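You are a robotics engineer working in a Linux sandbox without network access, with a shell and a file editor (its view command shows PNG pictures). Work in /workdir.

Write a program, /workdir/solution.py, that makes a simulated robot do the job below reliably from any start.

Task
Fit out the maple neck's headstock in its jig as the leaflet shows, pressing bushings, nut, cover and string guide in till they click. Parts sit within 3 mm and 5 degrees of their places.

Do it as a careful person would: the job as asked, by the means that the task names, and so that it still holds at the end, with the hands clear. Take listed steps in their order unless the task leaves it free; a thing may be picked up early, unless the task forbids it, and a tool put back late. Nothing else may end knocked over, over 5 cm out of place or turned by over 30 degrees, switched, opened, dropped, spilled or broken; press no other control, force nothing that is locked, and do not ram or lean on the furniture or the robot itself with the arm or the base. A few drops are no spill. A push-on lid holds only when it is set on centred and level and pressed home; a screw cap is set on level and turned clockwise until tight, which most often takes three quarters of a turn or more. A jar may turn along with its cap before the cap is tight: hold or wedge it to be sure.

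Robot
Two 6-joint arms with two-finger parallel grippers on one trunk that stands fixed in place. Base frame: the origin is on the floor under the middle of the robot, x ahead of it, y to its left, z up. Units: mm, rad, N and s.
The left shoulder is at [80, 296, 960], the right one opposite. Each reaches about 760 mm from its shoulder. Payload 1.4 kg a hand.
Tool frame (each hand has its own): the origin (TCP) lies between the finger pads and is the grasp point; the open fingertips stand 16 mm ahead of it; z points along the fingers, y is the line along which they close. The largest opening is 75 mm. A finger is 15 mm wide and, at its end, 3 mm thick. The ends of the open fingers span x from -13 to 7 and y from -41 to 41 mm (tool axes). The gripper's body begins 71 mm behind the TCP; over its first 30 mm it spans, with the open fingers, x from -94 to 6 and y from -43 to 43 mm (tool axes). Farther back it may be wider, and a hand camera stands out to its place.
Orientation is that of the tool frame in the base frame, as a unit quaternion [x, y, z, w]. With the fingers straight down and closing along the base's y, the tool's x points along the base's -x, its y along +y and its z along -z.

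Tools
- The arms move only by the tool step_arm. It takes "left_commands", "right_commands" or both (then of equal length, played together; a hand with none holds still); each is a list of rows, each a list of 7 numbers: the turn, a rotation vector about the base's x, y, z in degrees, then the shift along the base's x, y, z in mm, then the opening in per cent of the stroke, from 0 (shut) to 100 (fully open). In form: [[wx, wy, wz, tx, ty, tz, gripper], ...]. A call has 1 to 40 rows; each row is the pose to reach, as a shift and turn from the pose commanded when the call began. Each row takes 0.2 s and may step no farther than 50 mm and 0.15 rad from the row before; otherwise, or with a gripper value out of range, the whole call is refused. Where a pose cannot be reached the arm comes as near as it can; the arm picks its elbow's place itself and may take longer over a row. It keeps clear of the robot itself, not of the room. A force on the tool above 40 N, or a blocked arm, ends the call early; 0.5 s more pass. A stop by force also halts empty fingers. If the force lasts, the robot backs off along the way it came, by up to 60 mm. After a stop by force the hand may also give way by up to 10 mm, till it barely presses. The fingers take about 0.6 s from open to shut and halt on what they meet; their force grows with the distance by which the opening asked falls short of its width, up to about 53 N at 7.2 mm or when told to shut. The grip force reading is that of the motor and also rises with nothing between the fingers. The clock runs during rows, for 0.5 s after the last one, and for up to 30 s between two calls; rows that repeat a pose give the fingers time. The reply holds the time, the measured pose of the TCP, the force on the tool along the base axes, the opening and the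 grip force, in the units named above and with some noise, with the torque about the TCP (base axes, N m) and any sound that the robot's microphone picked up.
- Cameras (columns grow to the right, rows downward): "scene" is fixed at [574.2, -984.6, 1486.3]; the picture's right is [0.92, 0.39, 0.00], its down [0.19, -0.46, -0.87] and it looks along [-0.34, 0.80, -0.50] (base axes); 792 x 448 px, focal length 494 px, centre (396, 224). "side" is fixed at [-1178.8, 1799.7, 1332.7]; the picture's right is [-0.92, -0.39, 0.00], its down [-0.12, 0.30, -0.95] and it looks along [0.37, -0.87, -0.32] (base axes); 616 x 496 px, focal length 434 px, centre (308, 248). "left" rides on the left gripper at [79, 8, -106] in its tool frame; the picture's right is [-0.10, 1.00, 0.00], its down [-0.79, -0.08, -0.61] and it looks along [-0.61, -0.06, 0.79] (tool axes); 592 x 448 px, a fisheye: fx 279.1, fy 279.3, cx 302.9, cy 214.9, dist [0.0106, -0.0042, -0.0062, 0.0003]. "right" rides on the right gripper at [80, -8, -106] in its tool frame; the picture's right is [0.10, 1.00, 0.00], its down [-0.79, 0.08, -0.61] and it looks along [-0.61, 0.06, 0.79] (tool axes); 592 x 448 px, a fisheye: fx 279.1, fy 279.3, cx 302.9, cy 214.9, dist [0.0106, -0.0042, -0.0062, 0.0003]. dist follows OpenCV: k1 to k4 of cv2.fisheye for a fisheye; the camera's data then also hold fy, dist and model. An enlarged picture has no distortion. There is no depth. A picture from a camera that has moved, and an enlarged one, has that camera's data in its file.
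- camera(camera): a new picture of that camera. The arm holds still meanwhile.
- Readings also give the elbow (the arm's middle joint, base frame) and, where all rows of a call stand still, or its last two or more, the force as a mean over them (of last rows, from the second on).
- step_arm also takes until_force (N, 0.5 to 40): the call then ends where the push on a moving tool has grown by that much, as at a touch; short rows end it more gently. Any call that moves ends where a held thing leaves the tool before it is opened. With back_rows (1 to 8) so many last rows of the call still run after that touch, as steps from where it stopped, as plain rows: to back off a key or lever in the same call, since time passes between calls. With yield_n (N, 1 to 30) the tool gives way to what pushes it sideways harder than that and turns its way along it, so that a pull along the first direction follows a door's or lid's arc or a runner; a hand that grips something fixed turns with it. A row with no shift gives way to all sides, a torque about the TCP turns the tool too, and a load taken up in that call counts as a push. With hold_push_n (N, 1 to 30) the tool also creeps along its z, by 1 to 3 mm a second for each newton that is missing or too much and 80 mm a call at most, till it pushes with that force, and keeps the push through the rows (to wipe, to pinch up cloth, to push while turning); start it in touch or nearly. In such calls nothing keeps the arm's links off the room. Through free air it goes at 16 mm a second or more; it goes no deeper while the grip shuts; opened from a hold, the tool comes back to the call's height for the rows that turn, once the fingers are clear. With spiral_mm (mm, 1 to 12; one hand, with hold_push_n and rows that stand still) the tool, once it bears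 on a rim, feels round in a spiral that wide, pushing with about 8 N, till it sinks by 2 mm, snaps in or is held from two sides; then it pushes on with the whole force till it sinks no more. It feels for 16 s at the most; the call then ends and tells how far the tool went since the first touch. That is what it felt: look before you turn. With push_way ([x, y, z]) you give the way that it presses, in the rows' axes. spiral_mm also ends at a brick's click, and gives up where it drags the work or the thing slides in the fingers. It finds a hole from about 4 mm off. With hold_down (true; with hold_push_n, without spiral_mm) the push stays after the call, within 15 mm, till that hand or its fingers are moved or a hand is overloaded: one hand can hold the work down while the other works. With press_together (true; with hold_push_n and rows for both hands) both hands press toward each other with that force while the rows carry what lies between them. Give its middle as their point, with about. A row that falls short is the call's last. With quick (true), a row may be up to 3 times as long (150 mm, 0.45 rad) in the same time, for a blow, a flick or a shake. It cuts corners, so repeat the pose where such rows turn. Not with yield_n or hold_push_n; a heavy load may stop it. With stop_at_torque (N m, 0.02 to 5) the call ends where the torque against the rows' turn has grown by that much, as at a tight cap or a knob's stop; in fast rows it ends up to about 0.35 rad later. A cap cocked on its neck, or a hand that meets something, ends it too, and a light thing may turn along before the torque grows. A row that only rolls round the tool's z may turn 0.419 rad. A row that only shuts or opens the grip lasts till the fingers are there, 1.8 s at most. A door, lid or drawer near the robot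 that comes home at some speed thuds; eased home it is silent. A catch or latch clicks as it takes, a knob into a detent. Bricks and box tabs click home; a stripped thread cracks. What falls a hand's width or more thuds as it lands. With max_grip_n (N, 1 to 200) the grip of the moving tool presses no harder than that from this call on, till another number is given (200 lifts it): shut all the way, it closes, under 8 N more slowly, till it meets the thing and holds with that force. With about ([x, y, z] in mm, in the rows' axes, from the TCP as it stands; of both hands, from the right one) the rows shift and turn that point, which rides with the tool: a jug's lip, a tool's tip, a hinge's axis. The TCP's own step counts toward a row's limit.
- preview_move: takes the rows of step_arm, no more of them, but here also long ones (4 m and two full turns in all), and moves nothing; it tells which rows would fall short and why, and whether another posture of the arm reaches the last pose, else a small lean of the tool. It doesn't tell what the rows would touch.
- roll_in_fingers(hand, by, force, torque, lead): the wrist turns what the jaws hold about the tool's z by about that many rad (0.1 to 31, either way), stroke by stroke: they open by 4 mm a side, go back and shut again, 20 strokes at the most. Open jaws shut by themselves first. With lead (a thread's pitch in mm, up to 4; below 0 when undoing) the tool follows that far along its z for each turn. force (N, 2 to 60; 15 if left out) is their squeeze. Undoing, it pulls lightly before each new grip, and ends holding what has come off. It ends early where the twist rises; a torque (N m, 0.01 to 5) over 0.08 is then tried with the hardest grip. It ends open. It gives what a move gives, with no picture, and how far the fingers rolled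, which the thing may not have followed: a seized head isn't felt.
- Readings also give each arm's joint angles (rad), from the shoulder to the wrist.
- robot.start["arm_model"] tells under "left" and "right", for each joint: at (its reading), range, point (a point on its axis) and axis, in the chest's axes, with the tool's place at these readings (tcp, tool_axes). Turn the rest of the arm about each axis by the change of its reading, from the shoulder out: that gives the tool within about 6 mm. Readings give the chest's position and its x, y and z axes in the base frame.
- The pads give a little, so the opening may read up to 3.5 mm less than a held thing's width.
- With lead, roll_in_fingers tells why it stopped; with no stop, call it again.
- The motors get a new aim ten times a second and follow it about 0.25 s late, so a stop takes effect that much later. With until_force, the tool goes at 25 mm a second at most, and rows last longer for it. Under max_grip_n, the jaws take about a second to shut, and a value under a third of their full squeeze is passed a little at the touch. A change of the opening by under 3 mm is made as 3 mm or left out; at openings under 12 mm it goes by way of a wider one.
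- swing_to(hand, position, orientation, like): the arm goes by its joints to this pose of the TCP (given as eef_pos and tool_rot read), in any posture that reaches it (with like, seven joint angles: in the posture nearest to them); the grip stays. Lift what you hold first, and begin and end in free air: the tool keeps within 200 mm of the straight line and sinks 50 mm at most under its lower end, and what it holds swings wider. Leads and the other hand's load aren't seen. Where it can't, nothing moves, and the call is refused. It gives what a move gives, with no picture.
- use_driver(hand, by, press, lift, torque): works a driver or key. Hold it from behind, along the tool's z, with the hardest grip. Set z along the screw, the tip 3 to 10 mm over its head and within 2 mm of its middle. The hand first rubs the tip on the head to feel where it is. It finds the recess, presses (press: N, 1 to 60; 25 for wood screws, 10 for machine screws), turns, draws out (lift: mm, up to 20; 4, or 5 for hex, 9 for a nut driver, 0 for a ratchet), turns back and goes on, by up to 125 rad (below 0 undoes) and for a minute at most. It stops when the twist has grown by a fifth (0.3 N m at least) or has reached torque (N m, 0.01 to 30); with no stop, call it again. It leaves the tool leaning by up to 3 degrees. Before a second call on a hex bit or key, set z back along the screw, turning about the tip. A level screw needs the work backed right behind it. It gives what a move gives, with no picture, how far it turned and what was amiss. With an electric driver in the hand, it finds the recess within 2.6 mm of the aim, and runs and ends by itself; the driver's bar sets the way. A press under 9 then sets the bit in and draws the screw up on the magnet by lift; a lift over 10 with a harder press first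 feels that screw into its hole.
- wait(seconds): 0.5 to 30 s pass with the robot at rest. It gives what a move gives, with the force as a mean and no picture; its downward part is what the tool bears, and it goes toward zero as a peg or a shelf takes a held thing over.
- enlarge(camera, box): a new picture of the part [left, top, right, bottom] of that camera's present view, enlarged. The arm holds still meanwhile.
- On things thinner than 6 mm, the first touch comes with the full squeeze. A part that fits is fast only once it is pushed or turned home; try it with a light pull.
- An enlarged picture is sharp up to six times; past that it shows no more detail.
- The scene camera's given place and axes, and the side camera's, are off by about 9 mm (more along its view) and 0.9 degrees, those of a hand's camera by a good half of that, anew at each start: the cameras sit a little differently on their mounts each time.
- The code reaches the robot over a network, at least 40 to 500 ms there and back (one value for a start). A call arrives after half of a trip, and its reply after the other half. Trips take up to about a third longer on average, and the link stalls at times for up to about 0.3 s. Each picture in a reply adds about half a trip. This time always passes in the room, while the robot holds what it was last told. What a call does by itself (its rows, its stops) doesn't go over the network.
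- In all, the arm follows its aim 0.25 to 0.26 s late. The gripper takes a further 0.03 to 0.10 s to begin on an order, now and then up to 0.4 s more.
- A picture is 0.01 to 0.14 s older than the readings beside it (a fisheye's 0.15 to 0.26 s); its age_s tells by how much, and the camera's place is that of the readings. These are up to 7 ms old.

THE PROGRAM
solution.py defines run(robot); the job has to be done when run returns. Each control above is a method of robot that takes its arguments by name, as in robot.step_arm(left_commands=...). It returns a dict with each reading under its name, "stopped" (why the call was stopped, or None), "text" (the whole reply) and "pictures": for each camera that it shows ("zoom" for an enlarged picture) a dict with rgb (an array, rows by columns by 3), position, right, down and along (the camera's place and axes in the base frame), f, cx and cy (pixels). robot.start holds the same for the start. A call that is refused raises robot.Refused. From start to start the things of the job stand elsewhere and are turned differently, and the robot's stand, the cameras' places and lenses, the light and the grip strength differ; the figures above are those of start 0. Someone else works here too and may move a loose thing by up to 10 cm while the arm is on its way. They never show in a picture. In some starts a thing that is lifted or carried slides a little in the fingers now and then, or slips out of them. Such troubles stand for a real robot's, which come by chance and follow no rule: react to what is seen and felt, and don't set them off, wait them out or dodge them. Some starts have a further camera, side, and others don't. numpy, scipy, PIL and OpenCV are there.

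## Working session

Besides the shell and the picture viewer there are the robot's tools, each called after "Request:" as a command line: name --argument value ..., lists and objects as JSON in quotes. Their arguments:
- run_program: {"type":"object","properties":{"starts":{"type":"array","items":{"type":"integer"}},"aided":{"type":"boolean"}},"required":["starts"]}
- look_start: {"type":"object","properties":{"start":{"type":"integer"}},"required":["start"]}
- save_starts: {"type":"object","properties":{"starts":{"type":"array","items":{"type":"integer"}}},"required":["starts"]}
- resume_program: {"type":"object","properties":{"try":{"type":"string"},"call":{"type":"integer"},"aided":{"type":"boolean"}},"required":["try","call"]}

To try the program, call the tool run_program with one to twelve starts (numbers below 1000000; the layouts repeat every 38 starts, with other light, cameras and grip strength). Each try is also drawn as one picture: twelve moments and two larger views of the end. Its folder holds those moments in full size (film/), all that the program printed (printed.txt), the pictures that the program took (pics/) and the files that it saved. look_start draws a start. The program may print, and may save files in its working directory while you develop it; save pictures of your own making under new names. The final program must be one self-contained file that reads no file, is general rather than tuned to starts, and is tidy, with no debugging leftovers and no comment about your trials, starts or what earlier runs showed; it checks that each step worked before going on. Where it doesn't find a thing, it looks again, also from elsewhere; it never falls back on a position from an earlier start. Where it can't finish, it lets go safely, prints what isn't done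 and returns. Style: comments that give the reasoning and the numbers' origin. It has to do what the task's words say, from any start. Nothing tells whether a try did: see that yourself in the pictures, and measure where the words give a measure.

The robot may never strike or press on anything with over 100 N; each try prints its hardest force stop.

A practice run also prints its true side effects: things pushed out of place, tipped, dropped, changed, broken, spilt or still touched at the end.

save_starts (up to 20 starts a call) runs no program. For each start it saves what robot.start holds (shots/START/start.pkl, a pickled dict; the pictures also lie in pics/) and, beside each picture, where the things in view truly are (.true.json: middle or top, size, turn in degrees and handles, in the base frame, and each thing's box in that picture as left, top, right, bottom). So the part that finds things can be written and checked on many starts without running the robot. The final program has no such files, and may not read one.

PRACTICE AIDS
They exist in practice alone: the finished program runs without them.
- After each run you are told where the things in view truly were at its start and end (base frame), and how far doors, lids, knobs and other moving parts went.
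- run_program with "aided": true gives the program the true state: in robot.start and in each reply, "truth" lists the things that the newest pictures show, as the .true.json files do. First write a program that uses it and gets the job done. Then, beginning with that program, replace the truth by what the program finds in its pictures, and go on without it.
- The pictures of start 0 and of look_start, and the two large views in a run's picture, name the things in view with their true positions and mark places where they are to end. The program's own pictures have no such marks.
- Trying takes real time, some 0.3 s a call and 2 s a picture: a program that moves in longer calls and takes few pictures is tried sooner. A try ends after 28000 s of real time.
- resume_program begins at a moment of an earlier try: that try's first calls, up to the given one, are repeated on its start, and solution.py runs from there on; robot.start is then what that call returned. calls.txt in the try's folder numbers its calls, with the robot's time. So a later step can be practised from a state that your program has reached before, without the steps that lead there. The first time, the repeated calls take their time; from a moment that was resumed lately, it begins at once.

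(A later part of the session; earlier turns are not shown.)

```bash
cd /workdir; cat dev/src/e_world.py
```

```text
# --------------------------------------------------------------------------- things and their grips

TILTS, YAWS = np.arange(-50, 51, 5), np.arange(0, 360, 15)  # the grips that are considered, in degrees
ANY_WAY, EITHER_WAY, ONE_WAY = range(24), (0, 12), (0,)  # as indices into YAWS
DOWN = np.array([0.0, 0.0, -1.0])


def around(point, radius):
    """The corners of an octahedron, to tell a camera which space to take in."""
    return np.asarray(point) + radius * np.vstack([np.eye(3), -np.eye(3)])


def turned(T, point, angles):
    """T turned about the vertical through `point`, by each of the angles (degrees)."""
    return [shift(*point) @ spin(z=angle) @ shift(*-np.asarray(point)) @ T for angle in angles]


def pinch(height, tips, tilt, yaw, lean=0.0):
    """The tool's pose that pinches the z axis at `height`, with the fingers' lowest edge at `tips`."""
    sine, cosine = np.sin(np.radians(tilt)), np.cos(np.radians(tilt))
    end, back, front = FINGER[0][:3]
    x = (back + front) / 2 + 4 * sine  # a tilted pad holds a flat thing near its lower corner
    z = end - (height - tips - max((front - x) * sine, (back - x) * sine)) / cosine
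    return hand_at((0, 0, height), tilt, yaw, lean) @ shift(-x, 0, -z)


@functools.lru_cache(16)
def hand_points(opening):
    """Points on the hand in the tool's frame: fingers, palm, wrist motor and camera."""
    sections = np.array(FINGER)
    points = [*itertools.product((-94, -45, 8), (-48, 0, 48), [-60]), *itertools.product([-130], (-45, 45), [-180]),
              *around((86, 0, -115), 20)]
    for z in (14.3, 7, -2, -12.4, -28, -46.7, -72):
        x0, x1, y0, y1 = (np.interp(-z, -sections[:, 0], column) for column in sections.T[1:])
        points += [(x, side * (opening / 2 + y), z) for x in np.linspace(x0, x1, 4) for y in (y0 - 4, y1) for side in (-1, 1)]
    return np.array(points)


@dataclasses.dataclass(eq=False)
class Kind:
    """A kind of loose part. Heights are in the part's own frame."""

    name: str
    shape: Shape
    tone: tuple  # its colour and
    size: int  # its breadth, for spotting it from afar
    width: float  # It is pinched where it is this wide,
    height: float  # at this height,
    tips: float  # with the fingers reaching down to here,
    grips: tuple  # and closing at one of these yaws.
    entry: float  # how far it goes into its hole
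    over: float  # how far above its seat it first meets something: the hole's rim or the post's tip
    feet: list  # It enters with one of these points of its lower edge first,
    inside: float  # aimed this far inside the hole,
    tip: float  # tipped by so many degrees,
    sunk: float  # and has entered once it is this far down.
    falls: list  # the turns (degrees about x and y) after which it can also lie on level ground
    holds: list  # where it can be pinched then: height, width, and along which axis (None: any across z)
    press: float = None  # the opening of the fingers whose tips can press it home; None if it sits loose
    round: bool = False

    def __post_init__(self):
        self.opening, self.top = self.width + 10, self.shape.points[:, 2].max()
        self.middle = np.array([0, 0, self.height / 2])
        self.radius = norm(self.shape.points - self.middle).max()
        self.rests = [spin(*turn) @ shift(*-self.middle) for turn in [(0, 0)] + self.falls]
        self.rests = [raised(T, -self.shape.bottom(T)) for T in self.rests]
        self.grasps = np.array([[pinch(self.height, self.tips, tilt, yaw) for yaw in YAWS] for tilt in TILTS])
        self.barred = np.where(np.isin(range(len(YAWS)), self.grips), 0, np.inf)
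        self.turns = ANY_WAY if self.round else ONE_WAY

    def yaws(self, T, span=180):
        """The turns about the vertical that are worth trying when looking for it near pose T."""
        return [0] if self.round and abs(T[2, 2]) > 0.99 else sorted(range(-span, span + 1, 10), key=abs)

    def ways(self, foot):
        """The level directions in which `foot` lies from the middle, and in which it slides to the hole's wall."""
        low = unit(np.array(foot) if self.round else np.sign(foot))
        return low, -low if self.over > self.entry else low  # a bore's wall lies outside its post

    def tipped(self, foot, inside, depth, tip):
        """The part's pose over its seat with `foot` so far inside the rim and below it, tipped by `tip` degrees."""
        low, way = self.ways(foot)
        place = foot - inside * way + (depth - self.over) * DOWN
        return shift(*place) @ spin(*tip * np.cross(low, DOWN)) @ shift(*-np.array(foot))


HEADS = Kind('machine head', HEAD, GOLD, 31, width=5.8, height=30, tips=22.5, grips=ANY_WAY, entry=5, over=5,
             feet=oblong(0, 0, 0, 21.6, 17.6), inside=3.5, tip=8, sunk=3.0, holds=[(30, 5.8, None)],
             falls=[(90, 0), (-90, 0), (102, 0), (-102, 0), (0, -90), (0, -106), (0, 140)])
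BUSHINGS = Kind('bushing', BUSHING, GOLD, 31, width=14.2, height=8.5, tips=4.8, grips=ANY_WAY, entry=6.1, over=19.1,
                feet=ring(0, 0, 0, 3.2, 6), inside=1.8, tip=12, sunk=4.0, press=8.5, round=True,
                falls=[(0, 69), (0, 90), (0, 180)], holds=[(8.5, 14.2, None), (1.5, 9.5, None)])
NUTS = Kind('nut', NUT, WHITE, 21, width=6, height=8.5, tips=6, grips=EITHER_WAY, entry=4.8, over=4.8,
            feet=[(0, 3, 0)], inside=2, tip=5, sunk=2.0, press=0,
            falls=[(90, 0), (180, 0)], holds=[(7, 43, 0), (4, 43, 0)])
COVERS = Kind('truss rod cover', COVER, BLACK, 45, width=30, height=9.2, tips=6.8, grips=EITHER_WAY, entry=7.2, over=7.2,
              feet=oblong(0, 0, 0, 8, 16), inside=3, tip=12, sunk=3.2, press=0,
              falls=[(0, 38), (41, 0), (0, 90), (0, 180)], holds=[(9.2, 30, 1), (9.2, 24, 0), (1.5, 16, 1)])
GUIDES = Kind('string guide', GUIDE, STEEL, 21, width=12, height=15.5, tips=11, grips=ANY_WAY, entry=7.3, over=7.3,
              feet=ring(0, 0, 0, 2, 6), inside=1.6, tip=15, sunk=3.2, press=0, round=True,
              falls=[(0, 74), (0, 90), (0, 180)], holds=[(15.5, 12, None), (3, 4, None)])


class Thing:
    """A shape at pose T. A part also has a kind, and has no pose while it is lost or in a hand."""

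    def __init__(self, shape, T=None, kind=None):
        self.shape, self.T, self.kind = shape, T, kind
        self.seat = None  # once it is fitted: its pose in the frame of the jig or the neck
        self.last = None  # the place where it got lost
        self.homes = []  # the poses at which it has rested or was to come to rest

    def lose(self, place):
        self.T, self.seat, self.last = None, None, np.array(place)


class Landmark(Thing):
    """A thing that lies level on the bench and whose pose is part of the calibration."""

    def __init__(self, calibration, shape, T):
        self.calibration, self.shape, self.name = calibration, shape, len(calibration.value)
        self.anchor = shift(T[0, 3], T[1, 3], BENCH) @ spin(z=yaw_of(T))
        calibration.add(self.name, np.zeros(6), (100, 100, 0.4, 0.0005, 0.001, 0.3))

    @property
    def T(self):
        return self.anchor @ nudge(self.calibration.value[self.name])

    def sighted(self, view, fit):
        """Feed a fit to the calibration. Gives how far off it stays, in standard deviations."""
        seen = inv(view.T) @ fit.T
        # What the arm's model leaves out: about 0.3 mm and 1.5 mrad at the fingertips.
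        tips = inv(fit.T) @ view.tool
        spread = np.array([six_of(tips @ nudge(row) @ inv(tips)) for row in np.diag([0.3] * 3 + [0.0015] * 3)])
        covariance = np.linalg.inv(fit.info + np.diag([1e-4] * 3 + [1] * 3)) + spread.T @ spread
        return self.calibration.observe([view.arm.side, self.name],
                                        functools.partial(self.miss, view.arm, view.state, seen), covariance)

    def miss(self, arm, state, seen):
        return six_of(inv(arm.camera(state) @ seen) @ self.T)


class Bench:
    """What is known to be where."""

    def __init__(self):
        self.neck = self.jig = self.rack = None
        self.whim, self.dice = 0.0, np.random.default_rng(0)  # after a mishap, chance has a say in the choice of grips
        self.parts = [Thing(kind.shape, kind=kind) for kind in [HEADS] * 6 + [BUSHINGS] * 6 + [NUTS, COVERS, GUIDES]]

    def all_of(self, kind):
        return [part for part in self.parts if part.kind is kind]

    def loose(self, kind):
        return [part for part in self.all_of(kind) if part.seat is None and part.T is not None]

    def things(self, skip=None):
        return [thing for thing in [self.neck, self.jig, self.rack, *self.parts]
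                if thing is not None and thing is not skip and thing.T is not None]

    @staticmethod
    def beside(points, T, body):
        """How far the points lie outside the footprint of a body at pose T (below 0: inside)."""
        ways = ring(0, 0, 0, 1, 16) @ spin(z=yaw_of(T))[:3, :3].T
        return (points @ ways.T - (carry(T, body) @ ways.T).max(0)).max(-1)

    def surfaces(self):
        """The broad surfaces of rack, jig and neck: height, pose and body. Pins and leaflet bear nothing."""
        return [(carry(thing.T, body)[:, 2].max(), thing.T, body) for thing in self.things() if thing not in self.parts
                for body in thing.shape.bulk if 10 < np.ptp(body[:, 0]) < 100]

    def ground(self, places):
        """The height of the topmost surface at the place(s)."""
        return np.max([np.where(self.beside(places, T, body) < 0, height, BENCH) for height, T, body in self.surfaces()], 0)

    def is_ground(self, level, place, within):
        return np.any(np.abs(self.ground(np.vstack([place, ring(*place, within, 8)])) - level) < 1)

    def clearance(self, points, skip=None):
        """How clear the points are of everything: 1 stands for 6 mm beside a thing or 3 mm above it."""
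        clear = (points[..., 2] - BENCH) / 3
        middle = points.reshape(-1, 3).mean(0)
        for thing in self.things(skip):
            for body in thing.shape.bulk:
                if self.beside(middle, thing.T, body) < 300:
                    above = (points[..., 2] - carry(thing.T, body)[:, 2].max()) / 3
                    low = above < 1
                    clear[low] = np.minimum(clear[low], np.maximum(above[low], self.beside(points[low], thing.T, body) / 6))
        return clear

    def mask(self, view, skip=None):
        """Rule out what the hand and the known parts (but one) hide in a view."""
        hide_fingers(view)
        for part in self.parts:
            if part is not skip and part.T is not None and norm(part.T[:3, 3] - view.T[:3, 3]) < 700:
                view.cover(part.shape, part.T, 1.0, self.ground(part.T[:3, 3]))
        return view

    def free_spots(self):
        """Places on the bare bench, between its front edge and the jig, where a part can be set down."""
        spots = carry(self.jig.T, list(itertools.product(range(-215, -80, 25), range(-130, 400, 25), [0])))
        room = np.min([self.beside(spots, thing.T, body) for thing in self.things() for body in thing.shape.bulk], 0)
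        return spots[room > min(50, room.max() - 5)]


def locate(shape, view, T, point, reach, swing, heights=(0,)):
    """Find a flat landmark near pose T: within `reach` mm at `point`, and `swing` degrees."""
    guesses = []
    for height in heights:
        poses = turned(raised(T, height), point, np.linspace(-swing, swing, 2 * int(swing / 1.5) + 1))
        guesses.append(search(shape, view, poses, reach, 1.5 if reach > 30 else 1.0))
    fits = [Fit(shape, [view], guess, (10, 10, 10, 0.06, 0.06, 0.06), 3.5 if len(heights) > 1 else 2.0, frame=shift(*point))
            for guess, _ in sorted(guesses, key=lambda guess: -guess[1])[:2]]
    return max(fits, key=lambda fit: fit.support)


def recognise(kind, view, poses, reach, floor):
    """The fit of a part that lies within `reach` mm of one of the poses, as high up as they do."""
    shape = kind.shape
    guess, _ = search(shape, view, poses, reach, 0.6, floor)
    yaw = 0.1 if len(kind.yaws(guess)) > 1 else 0.001
    T = Fit(shape, [view], guess, (3, 3, 1, 0.1, 0.1, yaw), 2.0, floor, frame=shift(*guess[:3, 3])).T
    # One picture tells the direction of a part well and its distance badly, so it is slid along
    # the line of sight till it rests on its ground. A standing part's lean under 5 degrees is noise.
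    turn, middle = gap(guess, T)[3:], carry(T, kind.middle)
    leaning = norm(turn[:2]) > 0.09 or abs(guess[2, 2]) < 0.99
    if not leaning:
        T = pose(turn=turn * (0, 0, 1)) @ guess
        T = shift(*middle - carry(T, kind.middle)) @ T
    ray = middle - view.T[:3, 3]
    T = shift(*ray * (shape.bottom(guess) - shape.bottom(T)) / ray[2]) @ T
    lean = 0.05 if leaning else 0.003
    return Fit(shape, [view], T, (2, 2, 0.1, lean, lean, yaw), 1.0, floor, frame=shift(*T[:3, 3]))


def guesses(bench, kind, view, place, reach, rests):
    """Fits of a part near the line of sight through `place`: in each of these rests, on each ground there."""
    eye, fits = view.T[:3, 3], []
    for level in {BENCH} | {round(height) for height, _, _ in bench.surfaces()}:
        spot = eye + (place - eye) * (level + 6 - eye[2]) / (place[2] - eye[2])
        for rest in rests if bench.is_ground(level, spot, 0.7 * reach) else []:
            fit = recognise(kind, view, turned(shift(*spot[:2], level) @ rest, spot, kind.yaws(rest)), reach, level + 0.7)
            if fit.count > 40 and bench.is_ground(level, carry(fit.T, kind.middle), 4):
                fits.append(fit)
    return sorted(fits, key=lambda fit: -fit.merit)


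def overlook(arm, tool, place, least):
    """The tool's pose, raised by `least` mm or till the camera looks down on the place at 45 degrees.

    Seen at a flatter angle, a small error in a thing's height makes a large one in its place.
    """
    camera = tool @ arm.camera_mount()
    way = place - camera[:3, 3]
    slant = max(np.pi / 4, np.arccos(-camera[2, 2]) - 0.5)  # it must stay within 0.5 rad of the picture's middle
    return raised(tool, max(least, norm(way[:2]) / np.tan(slant) + way[2]))


def vantage(arm, point, back, tilt=5, yaw=0):
    """A pose in reach, as near as can be to the one asked, that shows the point clear of the fingers."""
    grid = np.array(list(itertools.product(range(-20, 55, 5), range(-90, 91, 10), (-40, 0, 50, 100))))
    aside = shift(0.325 * (106 + back) - 79, 0, -back)  # the point lies 18 degrees off the fingers' direction
    inward = unit((arm.pivots[0] - point) * (1, 1, 0))
    poses = np.array([hand_at(point + short * inward, *angles) @ aside for *angles, short in grid])
    cost = np.where(arm.room(poses) > 0.15, np.abs(grid - (tilt, yaw, 0)) @ (1, 0.3, 1), np.inf)
    if np.isinf(cost.min()):
        raise Failure(f'the {arm.side} arm cannot look at {np.round(point)}')
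    return poses[cost.argmin()]


# --------------------------------------------------------------------------- choosing grips

CRUISE = BENCH + 72  # the tallest things in the way are the posts in the jig, 56 mm high


# The fingers open so many mm wider than what they take: widely if there is room, as a landing hand swings by up to 6 mm.
ROOMY, TIGHT = 19, 10
Move = collections.namedtuple('Move', 'cost arm grasp width spare goal last')  # last: the goal is the seat


def awkwardness(bench, arm, part, tools, height, opening=None):
    """How near each tool pose is to the arm's stops and to things other than the part; inf if it won't do."""
    room = np.minimum(arm.room(tools), arm.room(raised(tools, max(0, CRUISE - height) + 10)))
    clear = np.zeros(room.shape)
    if room.max() > 0.04:
        reached, points = tools[room > 0.04], hand_points(opening or part.kind.opening)
        points = points @ np.swapaxes(reached[:, :3, :3], 1, 2) + reached[:, None, :3, 3]
        clear[room > 0.04] = bench.clearance(points, part).min(1)
    cost = 3 * np.maximum(0, 1 - room / 0.25) ** 2 + 3 * np.maximum(0, 1 - clear) ** 2
    return np.where(clear > 0.15, cost + bench.whim * bench.dice.random(room.shape), np.inf)


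def grip_costs(bench, arm, part, T, spare=ROOMY):
    """For each of the kind's grips, how bad it is with the part at T and the fingers open by `spare` mm."""
    tools = T @ part.kind.grasps
    tilt = np.degrees(np.arcsin(-tools[..., 2, 0]))  # a level camera judges distance badly
    lean = np.degrees(np.arcsin(tools[..., 2, 1]))
    facing = np.cross(tools[..., :3, 1], (0, 0, 1))[..., :2] @ unit(T[:2, 3] - arm.pivots[0, :2])  # 1: straight out
    cost = awkwardness(bench, arm, part, tools, T[2, 3], part.kind.width + spare)
    cost += ((tilt - 5) / 40) ** 2 + (np.maximum(0, tilt - 30) / 15) ** 2 + (lean / 25) ** 2 + 0.15 * (1 - facing)
    return np.where(tools[..., 2, 2] < -0.5, cost, np.inf)


def entry_costs(bench, arm, part, seat, grasps):
    """For each of the kind's feet and each grasp, how awkward the tipped entry is."""
    kind = part.kind
    return np.array([awkwardness(bench, arm, part, seat @ kind.tipped(foot, kind.inside, 0, kind.tip) @ grasps, seat[2, 3])
                     for foot in kind.feet])


def seat_costs(bench, arm, part, seat):
    """For each of the kind's grips, how bad it is for bringing the part into its seat."""
    kind = part.kind
    upright = grip_costs(bench, arm, part, raised(seat, 3 + max(0, kind.entry - kind.tips)), TIGHT)
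    return upright + 0.5 * entry_costs(bench, arm, part, seat, kind.grasps).min(0) + kind.barred


def match(take, put, turns):
    """The cheapest grip that serves at both ends of a move: its cost, the part's turn, its index."""
    total = take + np.array([np.roll(put, -turn, 1) for turn in turns])
    turn, *index = np.unravel_index(total.argmin(), total.shape)
    return total.min(), turns[turn], tuple(index)


def handover_spots(bench, arms, part):
    """Free spots on the bench, the handiest for all these arms first. An arm is most at ease 380 mm out."""
    spots = bench.free_spots()
    reach = np.max([np.abs(norm(spots[:, :2] - arm.pivots[0, :2]) - 380) for arm in arms], 0)
    return spots[np.argsort(reach + 0.1 * norm(spots - part.T[:3, 3]))]


def standing_moves(bench, arms, part, spare, seat, end):
    """The moves that take a standing part toward its seat.

    Only the first arm reaches the seats, at the costs `end`. A part that it can't bring there in one go is first
    set down on the bench, by either arm, where and how it suits.
    """
    kind, first = part.kind, arms[0]
    take = {arm: grip_costs(bench, arm, part, part.T, spare) + kind.barred for arm in arms}
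    cost, turn, index = match(take[first], end, kind.turns)
    yield Move(cost, first, kind.grasps[index], kind.width, spare, seat @ spin(z=YAWS[turn]), True)
    detour = 1.2 if kind is not COVERS else 2.5  # the cost of handling it twice; the cover tips over easily
    if cost > detour + end.min() and kind is not GUIDES:  # the guide doesn't stand on its pin
        for arm in (arm for arm in arms if take[arm].min() < np.inf):
            for spot in handover_spots(bench, (first, arm), part)[:6:3]:
                there = {a: grip_costs(bench, a, part, shift(*spot)) for a in {first, arm}}
                for turn in ANY_WAY:
                    onward = match(np.roll(there[first], -turn, 1) + kind.barred, end, kind.turns)[0]
                    cost, _, index = match(take[arm], there[arm], [turn])
                    goal = shift(*spot) @ spin(z=YAWS[turn])
                    yield Move(cost + onward + detour, arm, kind.grasps[index], kind.width, spare, goal, False)


def fallen_grasps(part, height, width, axis):
    """The grasps that pinch a fallen part along a level line, at one of its kind's holds."""
    T, shape = part.T, part.shape
    point = carry(T, (0, 0, height))
    line = unit(np.cross(T[:3, 2], DOWN) + (0, 0.02, 0)) if axis is None else T[:3, axis]
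    yaw, dip = np.degrees(np.arctan2(line[1], line[0])), min(4, point[2] - shape.bottom(T) - 1.2)
    grasps = [inv(T) @ shift(*point) @ pinch(0, -dip, tilt, yaw + side) for tilt in TILTS for side in (-90, 90)]
    return np.array([grasp for grasp in grasps
                     if abs(line[2]) < 0.25 and not shape.holds_any(carry(grasp, hand_points(width + TIGHT)))])


def righting_moves(bench, arms, part, spare, seat):
    """The moves for a part that has fallen over: it is taken with the hand tilted one way, and put down tilted the other.

    That turns it by some 80 degrees at most. Let go of within 12 degrees of upright, it stands.
    Otherwise it falls again, but onto a better side or in a handier place.
    """
    kind = part.kind
    for arm, (height, width, axis) in itertools.product(arms, kind.holds):
        grasps = fallen_grasps(part, height, width, axis)
        take = awkwardness(bench, arm, part, part.T @ grasps, part.T[2, 3], width + spare) if len(grasps) else [np.inf]
        if np.isinf(np.min(take)):
            continue
        grasps, take = grasps[take < np.inf], take[take < np.inf] + 0.5 * (width != kind.width)
        spot = handover_spots(bench, (arms[0], arm), part)[0]
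        out = unit(spot[:2] - arms[0].pivots[0, :2])
        bearing = np.degrees(np.arctan2(*(spot - arm.pivots[0])[1::-1]))
        hands = np.array([hand_at(spot, tilt, bearing + yaw) for tilt in TILTS for yaw in (0, -60, 60)])
        goals = hands[:, None] @ np.linalg.inv(grasps)
        goals[..., 2, 3] += spot[2] - part.shape.bottom(goals)
        lean, top = np.degrees(np.arccos(np.clip(goals[..., 2, 2], -1, 1))), goals[..., :2, 2] @ out
        if kind is GUIDES:  # it doesn't stand. With its top pointing outward, it can be taken straight to its hole.
            rest = 10 + np.abs(lean - 80) / 10 - 2 * top
        else:
            rest = np.where(lean < 12, lean / 10, 8 + lean / 20)
        cost = take + rest + awkwardness(bench, arm, part, goals @ grasps, spot[2], width + TIGHT)
        index = np.unravel_index(cost.argmin(), cost.shape)
        yield Move(cost[index], arm, grasps[index[1]], width, spare, goals[index], False)
        if kind is GUIDES and arm is arms[0] and width == kind.width:
            goals = np.array([seat @ spin(z=yaw) for yaw in YAWS])
            cost = take + awkwardness(bench, arm, part, raised(goals, 3)[:, None] @ grasps, seat[2, 3])
            cost += 0.5 * np.array([entry_costs(bench, arm, part, goal, grasps).min(0) for goal in goals])
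            index = np.unravel_index(cost.argmin(), cost.shape)
            yield Move(cost[index], arm, grasps[index[1]], width, spare, goals[index[0]], True)


def next_move(bench, arms, part, seat, end):
    """The best next move toward its seat for a loose part; one of infinite cost if there is none."""
    best = Move(np.inf, *[None] * 6)
    for spare, risk in (ROOMY, 0), (TIGHT, 1.5):
        if best.cost > 2 + risk:
            moves = (standing_moves(bench, arms, part, spare, seat, end) if lean_of(part.T) < 25
                     else righting_moves(bench, arms, part, spare, seat))
            best = min([best, *(move._replace(cost=move.cost + risk) for move in moves)], key=lambda move: move.cost)
    return best
```

```bash
cd /workdir; cat dev/src/d_arm.py; cat dev/src/i_run.py
```

```text
# --------------------------------------------------------------------------- calibration

class Sighting:
    def __init__(self, names, miss, root):
        self.names, self.miss, self.root, self.slopes = names, miss, root, None

    def rest(self):
        """What the sighting still misses by, in standard deviations."""
        return self.root @ self.miss()


class Calibration:
    """Least squares over everything the hand cameras have seen of the neck, the jig and the fingers.

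    The arms read some mm and degrees off, differently at each start. The unknowns are named
    blocks of numbers: each arm's errors and the poses of the things that serve as landmarks.
    """

    def __init__(self):
        self.value, self.prior, self.sightings = {}, {}, []

    def add(self, name, mean, spread):
        self.value[name] = np.array(mean, float)
        self.prior[name] = np.array(mean, float), np.array(spread, float)

    def slopes(self, names, miss):
        base, columns = miss(), []
        for name in names:
            value = self.value[name]
            for k in range(len(value)):
                value[k] += 1e-4
                columns.append((miss() - base) / 1e-4)
                value[k] -= 1e-4
        return np.array(columns).T

    def observe(self, names, miss, covariance):
        """`miss()` should be zero, within `covariance`, once the blocks `names` are right."""
        self.sightings.append(Sighting(names, miss, np.linalg.inv(np.linalg.cholesky(covariance))))
        for sighting in self.sightings[-8:]:  # older ones' slopes have settled
            sighting.slopes = self.slopes(sighting.names, sighting.rest)
        ends = dict(zip(self.value, np.cumsum([len(v) for v in self.value.values()])))
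        index = {name: np.arange(end - len(self.value[name]), end) for name, end in ends.items()}
        mean, spread = (np.concatenate(column) for column in zip(*self.prior.values()))
        for round_ in range(4):
            normal = np.diag(spread ** -2)
            pull = (mean - np.concatenate(list(self.value.values()))) / spread ** 2
            for sighting in self.sightings:
                where, rest = np.concatenate([index[name] for name in sighting.names]), sighting.rest()
                # A sighting that stays far off (a bad fit) loses its say.
                weight = 1 if round_ == 0 and sighting is self.sightings[-1] else 1 / (1 + (rest @ rest / 25) ** 2)
                normal[np.ix_(where, where)] += weight * sighting.slopes.T @ sighting.slopes
                pull[where] -= weight * sighting.slopes.T @ rest
            step = np.linalg.solve(normal, pull)
            for name in self.value:
                self.value[name] += step[index[name]]
        return norm(self.sightings[-1].rest())


# --------------------------------------------------------------------------- the arms

def hand_at(place, tilt=0.0, yaw=0.0, lean=0.0):
    """A tool pose: fingers down and closing along y, tilted outward, leaning sideways, then turned."""
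    return shift(*place) @ spin(z=yaw) @ spin(x=lean) @ spin(y=180 - tilt)


class Arm:
    """One arm with its camera. Poses given to it and read from it are true ones, as calibrated."""

    JOINTS = [0, 1, 3, 4, 5, 6]  # the third of the seven listed joints is a dummy
    # Measured by moving each joint to and fro: a joint stops this far (rad) short of its aim,
    FRICTION = np.array([4.3, 20, 9, 9, 8.3, 7.3]) / 1000
    DROOP = np.array([0, 3.2, 3, 0.4, 0, 0]) / 1000  # and its weight carries it this much farther down.
    STIFFNESS = np.array([80, 80, 80, 10, 10, 10])  # N m / rad, from pressing on the bench

    def __init__(self, robot, side, calibration):
        self.robot, self.side, self.calibration = robot, side, calibration
        start, model = robot.start, robot.start['arm_model'][side]
        chest = shift(*start['chest position'])
        self.home = np.array(model['at'])[self.JOINTS]
        self.limits = np.array(model['range'])[self.JOINTS]
        self.limits[2, 0] = 0.24  # here the elbow is stretched out
        self.pivots = carry(chest, model['point'])[self.JOINTS]
        self.axes = unit(np.array(model['axis'])[self.JOINTS])
        self.twists = np.zeros((6, 4, 4))  # each joint's motion as a matrix, for Rodrigues' formula
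        self.twists[:, :3, :3] = np.cross(np.eye(3), self.axes[:, None])
        self.twists[:, :3, 3] = np.cross(self.pivots, self.axes)
        self.tool_home = chest @ pose(model['tcp'], Rotation.from_matrix(np.transpose(model['tool_axes'])).as_rotvec())
        self.q = self.q_aim = self.home
        self.aim = None  # the pose last commanded, in the robot's own terms; None while unknown
        self.meant = self.home  # the joint readings that this command is to bring about
        self.sense = np.zeros(6)  # which way each joint moved last
        self.opening, self.load, self.force = 75.0, 0.0, np.zeros(3)  # mm, N, N
        self.held = None  # the pose, in the tool's frame, of what the hand holds
        self.part, self.pinched = None, 0.0  # that part, and the opening that was read on it
        self.clicked = False
        self.partner = None  # the other arm
        self.take(start)
        self.lens = start['pictures'][side]
        axes = Rotation.from_matrix(np.transpose([self.lens[k] for k in ('right', 'down', 'along')]))
        self.mount = inv(self.forward(self.q)[0]) @ pose(self.lens['position'], axes.as_rotvec())
        # The errors: joint zeros, sag for each 100 mm of lever, play, the base's pose, the camera's.
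        calibration.add(side, np.r_[[0] * 6, 0, 2, -0.5, 4, 4, 0, -2.8, -0.8, -0.3, 0, -1, -1, [0] * 12] / 1000,
                        np.r_[[0.03] * 6, [0.002] * 6, [0.001] * 6, 4, 4, 10, 0.02, 0.02, 0.005, [5] * 3, [0.015] * 3])

    # ---- the robot's own model

    def forward(self, q):
        """The tool's pose at these joint angles (one set or many), and how it moves with each joint."""
        angle = (q - self.home)[..., None, None]
        links = np.eye(4) + np.sin(angle) * self.twists + (1 - np.cos(angle)) * (self.twists @ self.twists)
        chain = np.stack(list(itertools.accumulate(np.moveaxis(links, -3, 0), np.matmul)), -3)
        T = chain[..., 5, :, :] @ self.tool_home
        axes = (chain[..., :3, :3] @ self.axes[..., None])[..., 0]
        pivots = (chain[..., :3, :3] @ self.pivots[..., None])[..., 0] + chain[..., :3, 3]
        return T, np.swapaxes(np.concatenate([np.cross(axes, T[..., None, :3, 3] - pivots), axes], -1), -1, -2)

    def inverse(self, T, q=None, within=0.05):
        """Joint angles that come `within` so many mm of the pose(s), starting from `q`; NaN where there are none."""
        if q is None:
            out = T[..., :2, 3] - self.pivots[0, :2]
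            bearing = np.arctan2(out[..., 1], out[..., 0])
            roll = wrap(bearing - np.arctan2(-T[..., 0, 1], T[..., 1, 1]), 2 * np.pi)
            side = self.axes[0, 2]  # the left arm's angles count the other way round
            q = np.stack(np.broadcast_arrays(side * bearing, 0.6, 1.4, 0.9, np.pi / 2, side * roll), -1)
        weight = np.repeat([1, 200], 3)
        for _ in range(25):
            now, jacobian = self.forward(q)
            miss, jacobian = gap(now, T) * weight, jacobian * weight[:, None]
            if np.all(norm(miss) < 0.01):
                break
            across = np.swapaxes(jacobian, -1, -2)
            damping = (1 + 80 * norm(miss))[..., None, None] * np.eye(6)  # keeps it steady where the pose is out of reach
            q = q + np.linalg.solve(across @ jacobian + damping, across @ miss[..., None])[..., 0]
            q = np.clip(q, *(self.limits + (-0.1, 0.1)).T)  # true angles may lie beyond the read ones
        return np.where(norm(miss)[..., None] < within, q, np.nan)

    # ---- the calibrated model

    def slip(self, q, sense):
        """How far the true joint angles lie from the readings `q`."""
        zero, sag, play = self.calibration.value[self.side][:18].reshape(3, 6)
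        T, jacobian = self.forward(q)
        middle = T[..., :3, :3] @ (-44, 0, -100)  # of the hand, whose weight bends the arm
        lever = jacobian[..., 4, :] * middle[..., :1] - jacobian[..., 3, :] * middle[..., 1:2] - jacobian[..., 2, :]
        return zero + sag * lever / 100 + play * sense

    def base(self):
        shoulder = shift(*self.pivots[0])
        return shoulder @ nudge(self.calibration.value[self.side][18:24]) @ inv(shoulder)

    def camera_mount(self):
        return self.mount @ nudge(self.calibration.value[self.side][24:])

    def state(self):
        """The joint readings, and toward which side the motors pull."""
        # No weight loads the base joint, so it stays on the side of its play that it last moved to.
        return self.q, np.r_[self.sense[0], np.tanh((self.q_aim - self.q) / 0.003)[1:]]

    def tool(self, state=None):
        q, sense = state or self.state()
        return self.base() @ self.forward(q + self.slip(q, sense))[0]

    def camera(self, state=None):
        return self.tool(state) @ self.camera_mount()

    def angles(self, T, within=0.05):
        """True joint angles for true pose(s); NaN if out of reach."""
        return self.inverse(inv(self.base()) @ T, within=within)

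    def room(self, T):
        """How far (rad) the joints would stay from their stops at the pose(s); below 0 if out of reach."""
        q = np.nan_to_num(self.angles(T), nan=9.0)
        q = q - self.slip(q, 0)
        # More things count as stops. With the elbow under 0.5 rad the hand lies several mm off its reading.
        # With the wrist within 175 mm of the arm's base, the camera may meet that base; short of x = 145, the trunk.
        wrist = norm((T @ (0, 0, -115, 1))[..., :2] - self.pivots[0, :2])
        return np.min([*np.moveaxis(np.minimum(q - self.limits[:, 0], self.limits[:, 1] - q), -1, 0),
                       q[..., 2] - 0.5, (wrist - 175) / 100, ((T @ self.mount)[..., 0, 3] - 145) / 100], 0)

    # ---- moving

    def call(self, control, **arguments):
        try:
            reply = getattr(self.robot, control)(**arguments)
        except self.robot.Refused as refusal:
            raise Failure(f'{control} was refused: {refusal}') from None
        self.clicked |= any(sound in str(reply.get('heard')) for sound in ('snap', 'click'))
        return reply

    def take(self, reply):
        read = pose(reply[self.side + '_eef_pos'], Rotation.from_quat(reply[self.side + '_tool_rot']).as_rotvec())
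        coarse = np.array(reply[self.side + '_joint angles'])[self.JOINTS]
        fine = self.inverse(read, coarse)  # the pose is read finer than the angles are
        self.q = coarse if np.isnan(fine[0]) else fine
        self.width = reply[self.side + '_width']

    def swing(self, q):
        """Go to joint readings `q` by the robot's own planner. The commanded pose is known afterward."""
        T = self.forward(q)[0]
        self.take(self.call('swing_to', hand=self.side, position=T[:3, 3].tolist(), like=np.insert(q, 2, 0).tolist(),
                            orientation=Rotation.from_matrix(T[:3, :3]).as_quat().tolist()))
        self.aim, self.q_aim, self.meant = T, q, q

    def aims(self, path, force=(0, 0, 0), point=(0, 0, 0)):
        """The joint aims that make the arm run through true joint angles `path` in spite of its friction.

        On top of that it bears its load, and pushes with `force` (N) at `point` (tool frame).
        """
        path, far = np.array(path), self.q + self.slip(*self.state())
        senses = []
        for q in path:
            back = (q - far) * self.sense < -0.0015
            self.sense = np.where(back | (self.sense == 0), np.sign(q - far), self.sense)
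            far = np.where((q - far) * self.sense > 0, q, far)
            senses.append(self.sense)
        T, jacobian = self.forward(path)
        force = np.broadcast_to(force, (len(path), 3))
        self.force, force = force[-1], force + (0, 0, self.load)
        wrench = np.c_[force, np.cross(T[:, :3, :3] @ point, force)]
        bend = (wrench[:, None] @ jacobian)[:, 0] / 1000 / self.STIFFNESS
        readings = path - self.slip(path, np.array(senses))
        self.meant, aims = readings[-1], readings + self.FRICTION * senses - self.DROOP + bend
        return list(np.clip(aims, *(self.limits + (0.01, -0.01)).T))

    def through(self, poses):
        """True joint angles for a list of poses, or for the nearest ones where these are just out of reach."""
        path = self.angles(np.array(poses), within=15)
        if np.isnan(path).any() or path[-1, 2] < 0.4:  # with the elbow straighter, the readings are centimetres off
            raise Failure(f'the {self.side} arm cannot reach {poses[-1][:3, 3].round()}')
        return list(path)

    def line(self, start, goal, step):
        return self.through(between(start, goal, step))

    def way_to(self, goal, height):
        """True joint angles that rise to `height`, cross over and come down to the goal."""
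        here = self.tool()
        above = [raised(T, max(0, height - T[2, 3])) for T in (here, goal)]
        up, down = self.line(here, above[0], 15), self.line(above[1], goal, 15)
        over = self.through(above[1:])[0]
        across = np.linspace(up[-1], over - (0.015, 0, 0, 0, 0, 0), 60)  # the base always comes from one side
        way = gap(*(self.forward(q)[0] for q in (across[:-1], across[1:])))
        count = int(max(norm(way[:, :3]).sum() / 35, norm(way[:, 3:]).sum() / 0.12)) + 2
        across = np.linspace(across[0], across[-1], count)
        T, jacobian = self.forward(across)
        # Joints that move evenly let the hand sink midway. The shoulder makes up for it.
        across[:, 1] += (np.linspace(T[0, 2, 3], T[-1, 2, 3], count) - T[:, 2, 3]) / jacobian[:, 2, 1]
        return [*up, *across, across[-1], over, *down]  # the corners come twice, as the arm would cut them

    def rows(self, aims):
        """Rows for step_arm that command these joint aims, and the poses they stand for."""
        poses = self.forward(np.array(aims))[0]
        way = gap(self.aim, poses)
        opening = np.full(len(way), np.clip(self.opening / 0.75, 0, 100))
        return np.c_[np.degrees(way[:, 3:]), way[:, :3], opening].tolist(), poses

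    def astray(self):
        """Whether the hand is far from where it should be: under a heavy push the robot may drop a command unannounced."""
        return norm((self.forward(self.meant)[0] - self.forward(self.q)[0])[:3, 3]) > 60

    def run(self, aims):
        run_arms({self: aims})

    def move(self, goal, step=20.0):
        aims = self.aims(self.line(self.tool(), goal, step))
        self.run(aims + aims[-1:] * 3)

    def travel(self, goal, height):
        aims = self.aims(self.way_to(goal, height))
        self.run(aims + aims[-1:] * 3)

    def land(self, goal, point, within, rise=6.0):
        """Come down on a pose till `point` (tool frame) stops about `within` mm (level, upright) of its place.

        The joints stick and slip, so small corrections don't work: each landing is off by about
        1 mm at random, and the remedy is another landing. The hand rocks by 2 degrees on the
        way, so that every joint moves and takes up its play.
        """
        place, bias = carry(goal, point), np.zeros(3)
        rocks = np.array([shift(*place + (0, 0, rise)) @ pose(turn=turn) @ shift(*-place) @ goal
                          for turn in itertools.product((-0.03, 0, 0.03), repeat=3)])
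        travel = np.nan_to_num(self.angles(goal) - self.angles(rocks))
        rock = rocks[np.minimum(travel[:, 0], np.abs(travel).min(1)).argmax()]  # the base comes from its usual side
        for count in range(1, 15):
            above = shift(*bias) @ rock
            aims = self.aims(self.line(self.tool(), above, 12) + self.through([above])
                             + self.line(above, shift(*bias) @ goal, 4))
            self.run(aims + aims[-1:])
            miss = place - carry(self.tool(), point)
            print('   land', count, miss, bias) if count == 14 else None  # DEV
            if np.all((norm(miss[:2]), abs(miss[2])) < np.multiply(within, 0.9 + 0.1 * count)):
                print('   land', count, miss, bias)  # DEV
                return
            bias = np.clip(bias + miss / min(count + 0.5, 4), -3.5, 3.5)
        raise Failure(f'the {self.side} hand is kept from its place')

    def push(self, goal, force, point, rows=4):
        """Move toward a pose while the force (N) at `point` (tool frame) changes to `force`, and keep it."""
        forces = np.linspace(self.force, force, rows + 1)[1:]
        aims = self.aims(self.through(between(self.tool(), goal, count=rows)), forces, point)
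        self.run(aims + aims[-1:])

    def ease(self):
        """Take the push off, without moving."""
        self.force = np.zeros(3)
        self.run(list(np.linspace(self.q_aim, self.q, 3)[1:]))

    def grip(self, opening):
        self.opening = opening
        self.run([self.q_aim])

    # ---- looking

    def look(self, points=None):
        """A picture: the camera's whole view, or the part that holds `points`, enlarged."""
        T = self.camera()
        if points is None:
            picture = self.call('camera', camera=self.side)['pictures'][self.side]
        else:
            pixels = to_pixels(self.lens, carry(inv(T), points))
            size = self.lens['rgb'].shape[1::-1]
            half = np.clip(np.ptp(pixels, axis=0).max() / 2, 40, 170)
            middle = np.clip((pixels.min(0) + pixels.max(0)) / 2, half, np.array(size) - half)
            box = np.r_[middle - half, middle + half].tolist()
            picture = self.call('enlarge', camera=self.side, box=box)['pictures']['zoom']
        view = View(picture, T)
        view.arm, view.state, view.tool, view.width = self, self.state(), self.tool(), self.width
        return view

    def mount_miss(self, seen):
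        return six_of(self.camera_mount() @ seen)

    def sight_fingers(self):
        """Learn where the camera sits from the fingertips, which must stand against a light ground."""
        shape = fingers(round(self.width, 1))
        view = self.look(carry(self.tool(), [(0, side * (self.width / 2 + 12), 0) for side in (-1, 1)]))
        view.T = self.camera_mount()
        fit = Fit(shape, [view], np.eye(4), (3, 3, 3, 0.02, 0.02, 0.02), 3.0)
        if fit.support > 0.6:
            covariance = np.linalg.inv(fit.info + np.eye(6) * 1e-3) + np.diag([0.1] * 3 + [0.005] * 3) ** 2
            self.calibration.observe([self.side], functools.partial(self.mount_miss, inv(view.T) @ fit.T), covariance)
        return fit


def run_arms(plans):
    """Command each arm's joint aims (lists of one length), one to a row."""
    plans = {arm: np.array([arm.q_aim, *aims]) for arm, aims in plans.items()}
    ways = np.array([gap(*(arm.forward(q)[0] for q in (aims[:-1], aims[1:]))) for arm, aims in plans.items()])
    turns = np.array([np.abs(np.diff(aims, axis=0)).max(1) for aims in plans.values()])
    # A row may step 50 mm and 0.15 rad.
    counts = np.max([norm(ways[..., :3]) / 45, norm(ways[..., 3:]) / 0.135, turns / 0.25], (0, 1)).astype(int) + 1
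    plans = {arm: np.vstack([np.linspace(a, b, count + 1)[1:] for a, b, count in zip(aims, aims[1:], counts)])
             for arm, aims in plans.items()}
    for first in range(0, counts.sum(), 40):
        commands = {}
        for arm, aims in plans.items():
            commands[arm.side + '_commands'], poses = arm.rows(aims[first:first + 40])
            arm.next_aim = poses[-1], aims[first:first + 40][-1]
        reply = arm.call('step_arm', **commands)
        for arm in plans:
            arm.take(reply)
            arm.aim, arm.q_aim = arm.next_aim
        astray = first + 40 >= counts.sum() and any(arm.astray() for arm in plans)
        print('   ASTRAY') if astray else None  # DEV
        if reply['stopped'] or 'out of reach' in reply['text'] or astray:
            for arm in arm, arm.partner:  # a stop changes the commanded poses of both
                arm.take(reply)
                arm.swing(arm.aims([arm.q + arm.slip(*arm.state())])[0])
            raise Stopped(f"a move was stopped: {reply['stopped'] or 'the hand did not get there'}")


def hide_fingers(view, margin=1.5):
    view.cover(fingers(round(view.width, 1)), view.tool, margin)
    view.cover(PALM, view.tool)
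    return view

# --------------------------------------------------------------------------- the job

# The seats, in the jig's frame and in the neck's. The buttons point outward. The far row comes first.
HEAD_SEATS = [shift(x, y, POCKET) @ spin(z=0 if x > 0 else 180) for x, y in HOLES[::-1]]
NECK_SEATS = {BUSHINGS: [shift(x, y, HEADSTOCK - BUSHINGS.entry) for x, y in HOLES[::-1]],
              NUTS: [shift(*NUT_SLOT, FRETBOARD - NUTS.entry)],
              COVERS: [shift(*COVER_SLOT, HEADSTOCK - COVERS.entry)],
              GUIDES: [shift(*GUIDE_HOLE, HEADSTOCK - GUIDES.entry)]}


class Job(Hands):
    """The leaflet's steps."""

    def fill(self, kind, base, seats, middle):
        """Fit a part in each seat, and check them all together."""
        parts = self.bench.all_of(kind)
        for _ in range(4):
            for seat in seats:
                if not any(part.seat is not None and norm((part.seat - seat)[:3, 3]) < 1 for part in parts):
                    self.install(kind, base, seat)
            views = self.views_of(base, middle)
            astray = [part for part in parts if not self.is_seated(views, part, base.T @ part.seat)]
            if not astray or kind.press is not None:
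                return
            for part in astray:
                part.lose(part.T[:3, 3])
        raise Failure(f'not every {kind.name} stays in its place')

    def fit_heads(self):
        self.fill(HEADS, self.bench.jig, HEAD_SEATS, (0, 0, PLATE))

    def lower_neck(self):
        for _ in range(4):
            carrier = NeckCarry(self)
            try:
                return carrier.run()
            except Failure as failure:
                print('MISHAP', failure)  # DEV
                carrier.retreat()
            self.find_neck(carrier.start, 30)
            self.fit_heads()
        raise Failure('the neck does not go onto the jig')

    def fit_on_neck(self, kind):
        seats = NECK_SEATS[kind]
        self.fill(kind, self.bench.neck, seats, np.mean(seats, 0)[:3, 3])

    def finish(self):
        """Lay down whatever is still in a hand, and take the hands away."""
        for arm in self.busy:
            with contextlib.suppress(Failure):
                if arm.part:
                    self.put_away(arm)
            with contextlib.suppress(Failure):
                if arm.held is not None:  # the neck, or a part that could not be carried off: straight down with it
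                    place = arm.tool()[:3, 3]
                    hang = place[2] - (arm.tool() @ arm.held)[2, 3]
                    arm.load = 0
                    arm.move(raised(arm.tool(), min(0, self.bench.ground(place) + max(hang, 18) - place[2])), 4)
                    arm.grip(min(arm.width + 16, 75))
                    arm.held = None
        for arm in self.busy:
            try:
                arm.travel(self.rest_pose(arm), CRUISE + 30)
            except Failure:
                arm.swing(arm.angles(self.rest_pose(arm)))
        self.busy = []

    def steps(self):
        return [('finding the things', lambda: (self.calibrate(), self.survey())),
                ('the machine heads', self.fit_heads),
                ('the neck', self.lower_neck),
                ('the bushings', lambda: self.fit_on_neck(BUSHINGS)),
                ('the nut', lambda: self.fit_on_neck(NUTS)),
                ('the truss rod cover', lambda: self.fit_on_neck(COVERS)),
                ('the string guide', lambda: self.fit_on_neck(GUIDES))]


def run(robot):
    job = Job(robot)
    steps, setbacks = job.steps(), 0
    while steps and setbacks < 3:  # a step that is begun again leaves alone what it has done
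        try:
            steps[0][1]()
            checkpoint(job, str(8 - len(steps)))  # DEV
            steps.pop(0)
        except (Failure, ArithmeticError, ValueError, cv2.error) as failure:
            print(f'Trouble with {steps[0][0]}: {failure}.')
            __import__('traceback').print_exc(file=_out)  # DEV
            setbacks += 1
            job.finish()
    job.finish()
    print('Not done: ' + ', '.join(name for name, _ in steps) if steps else 'The headstock is fitted out.')
```

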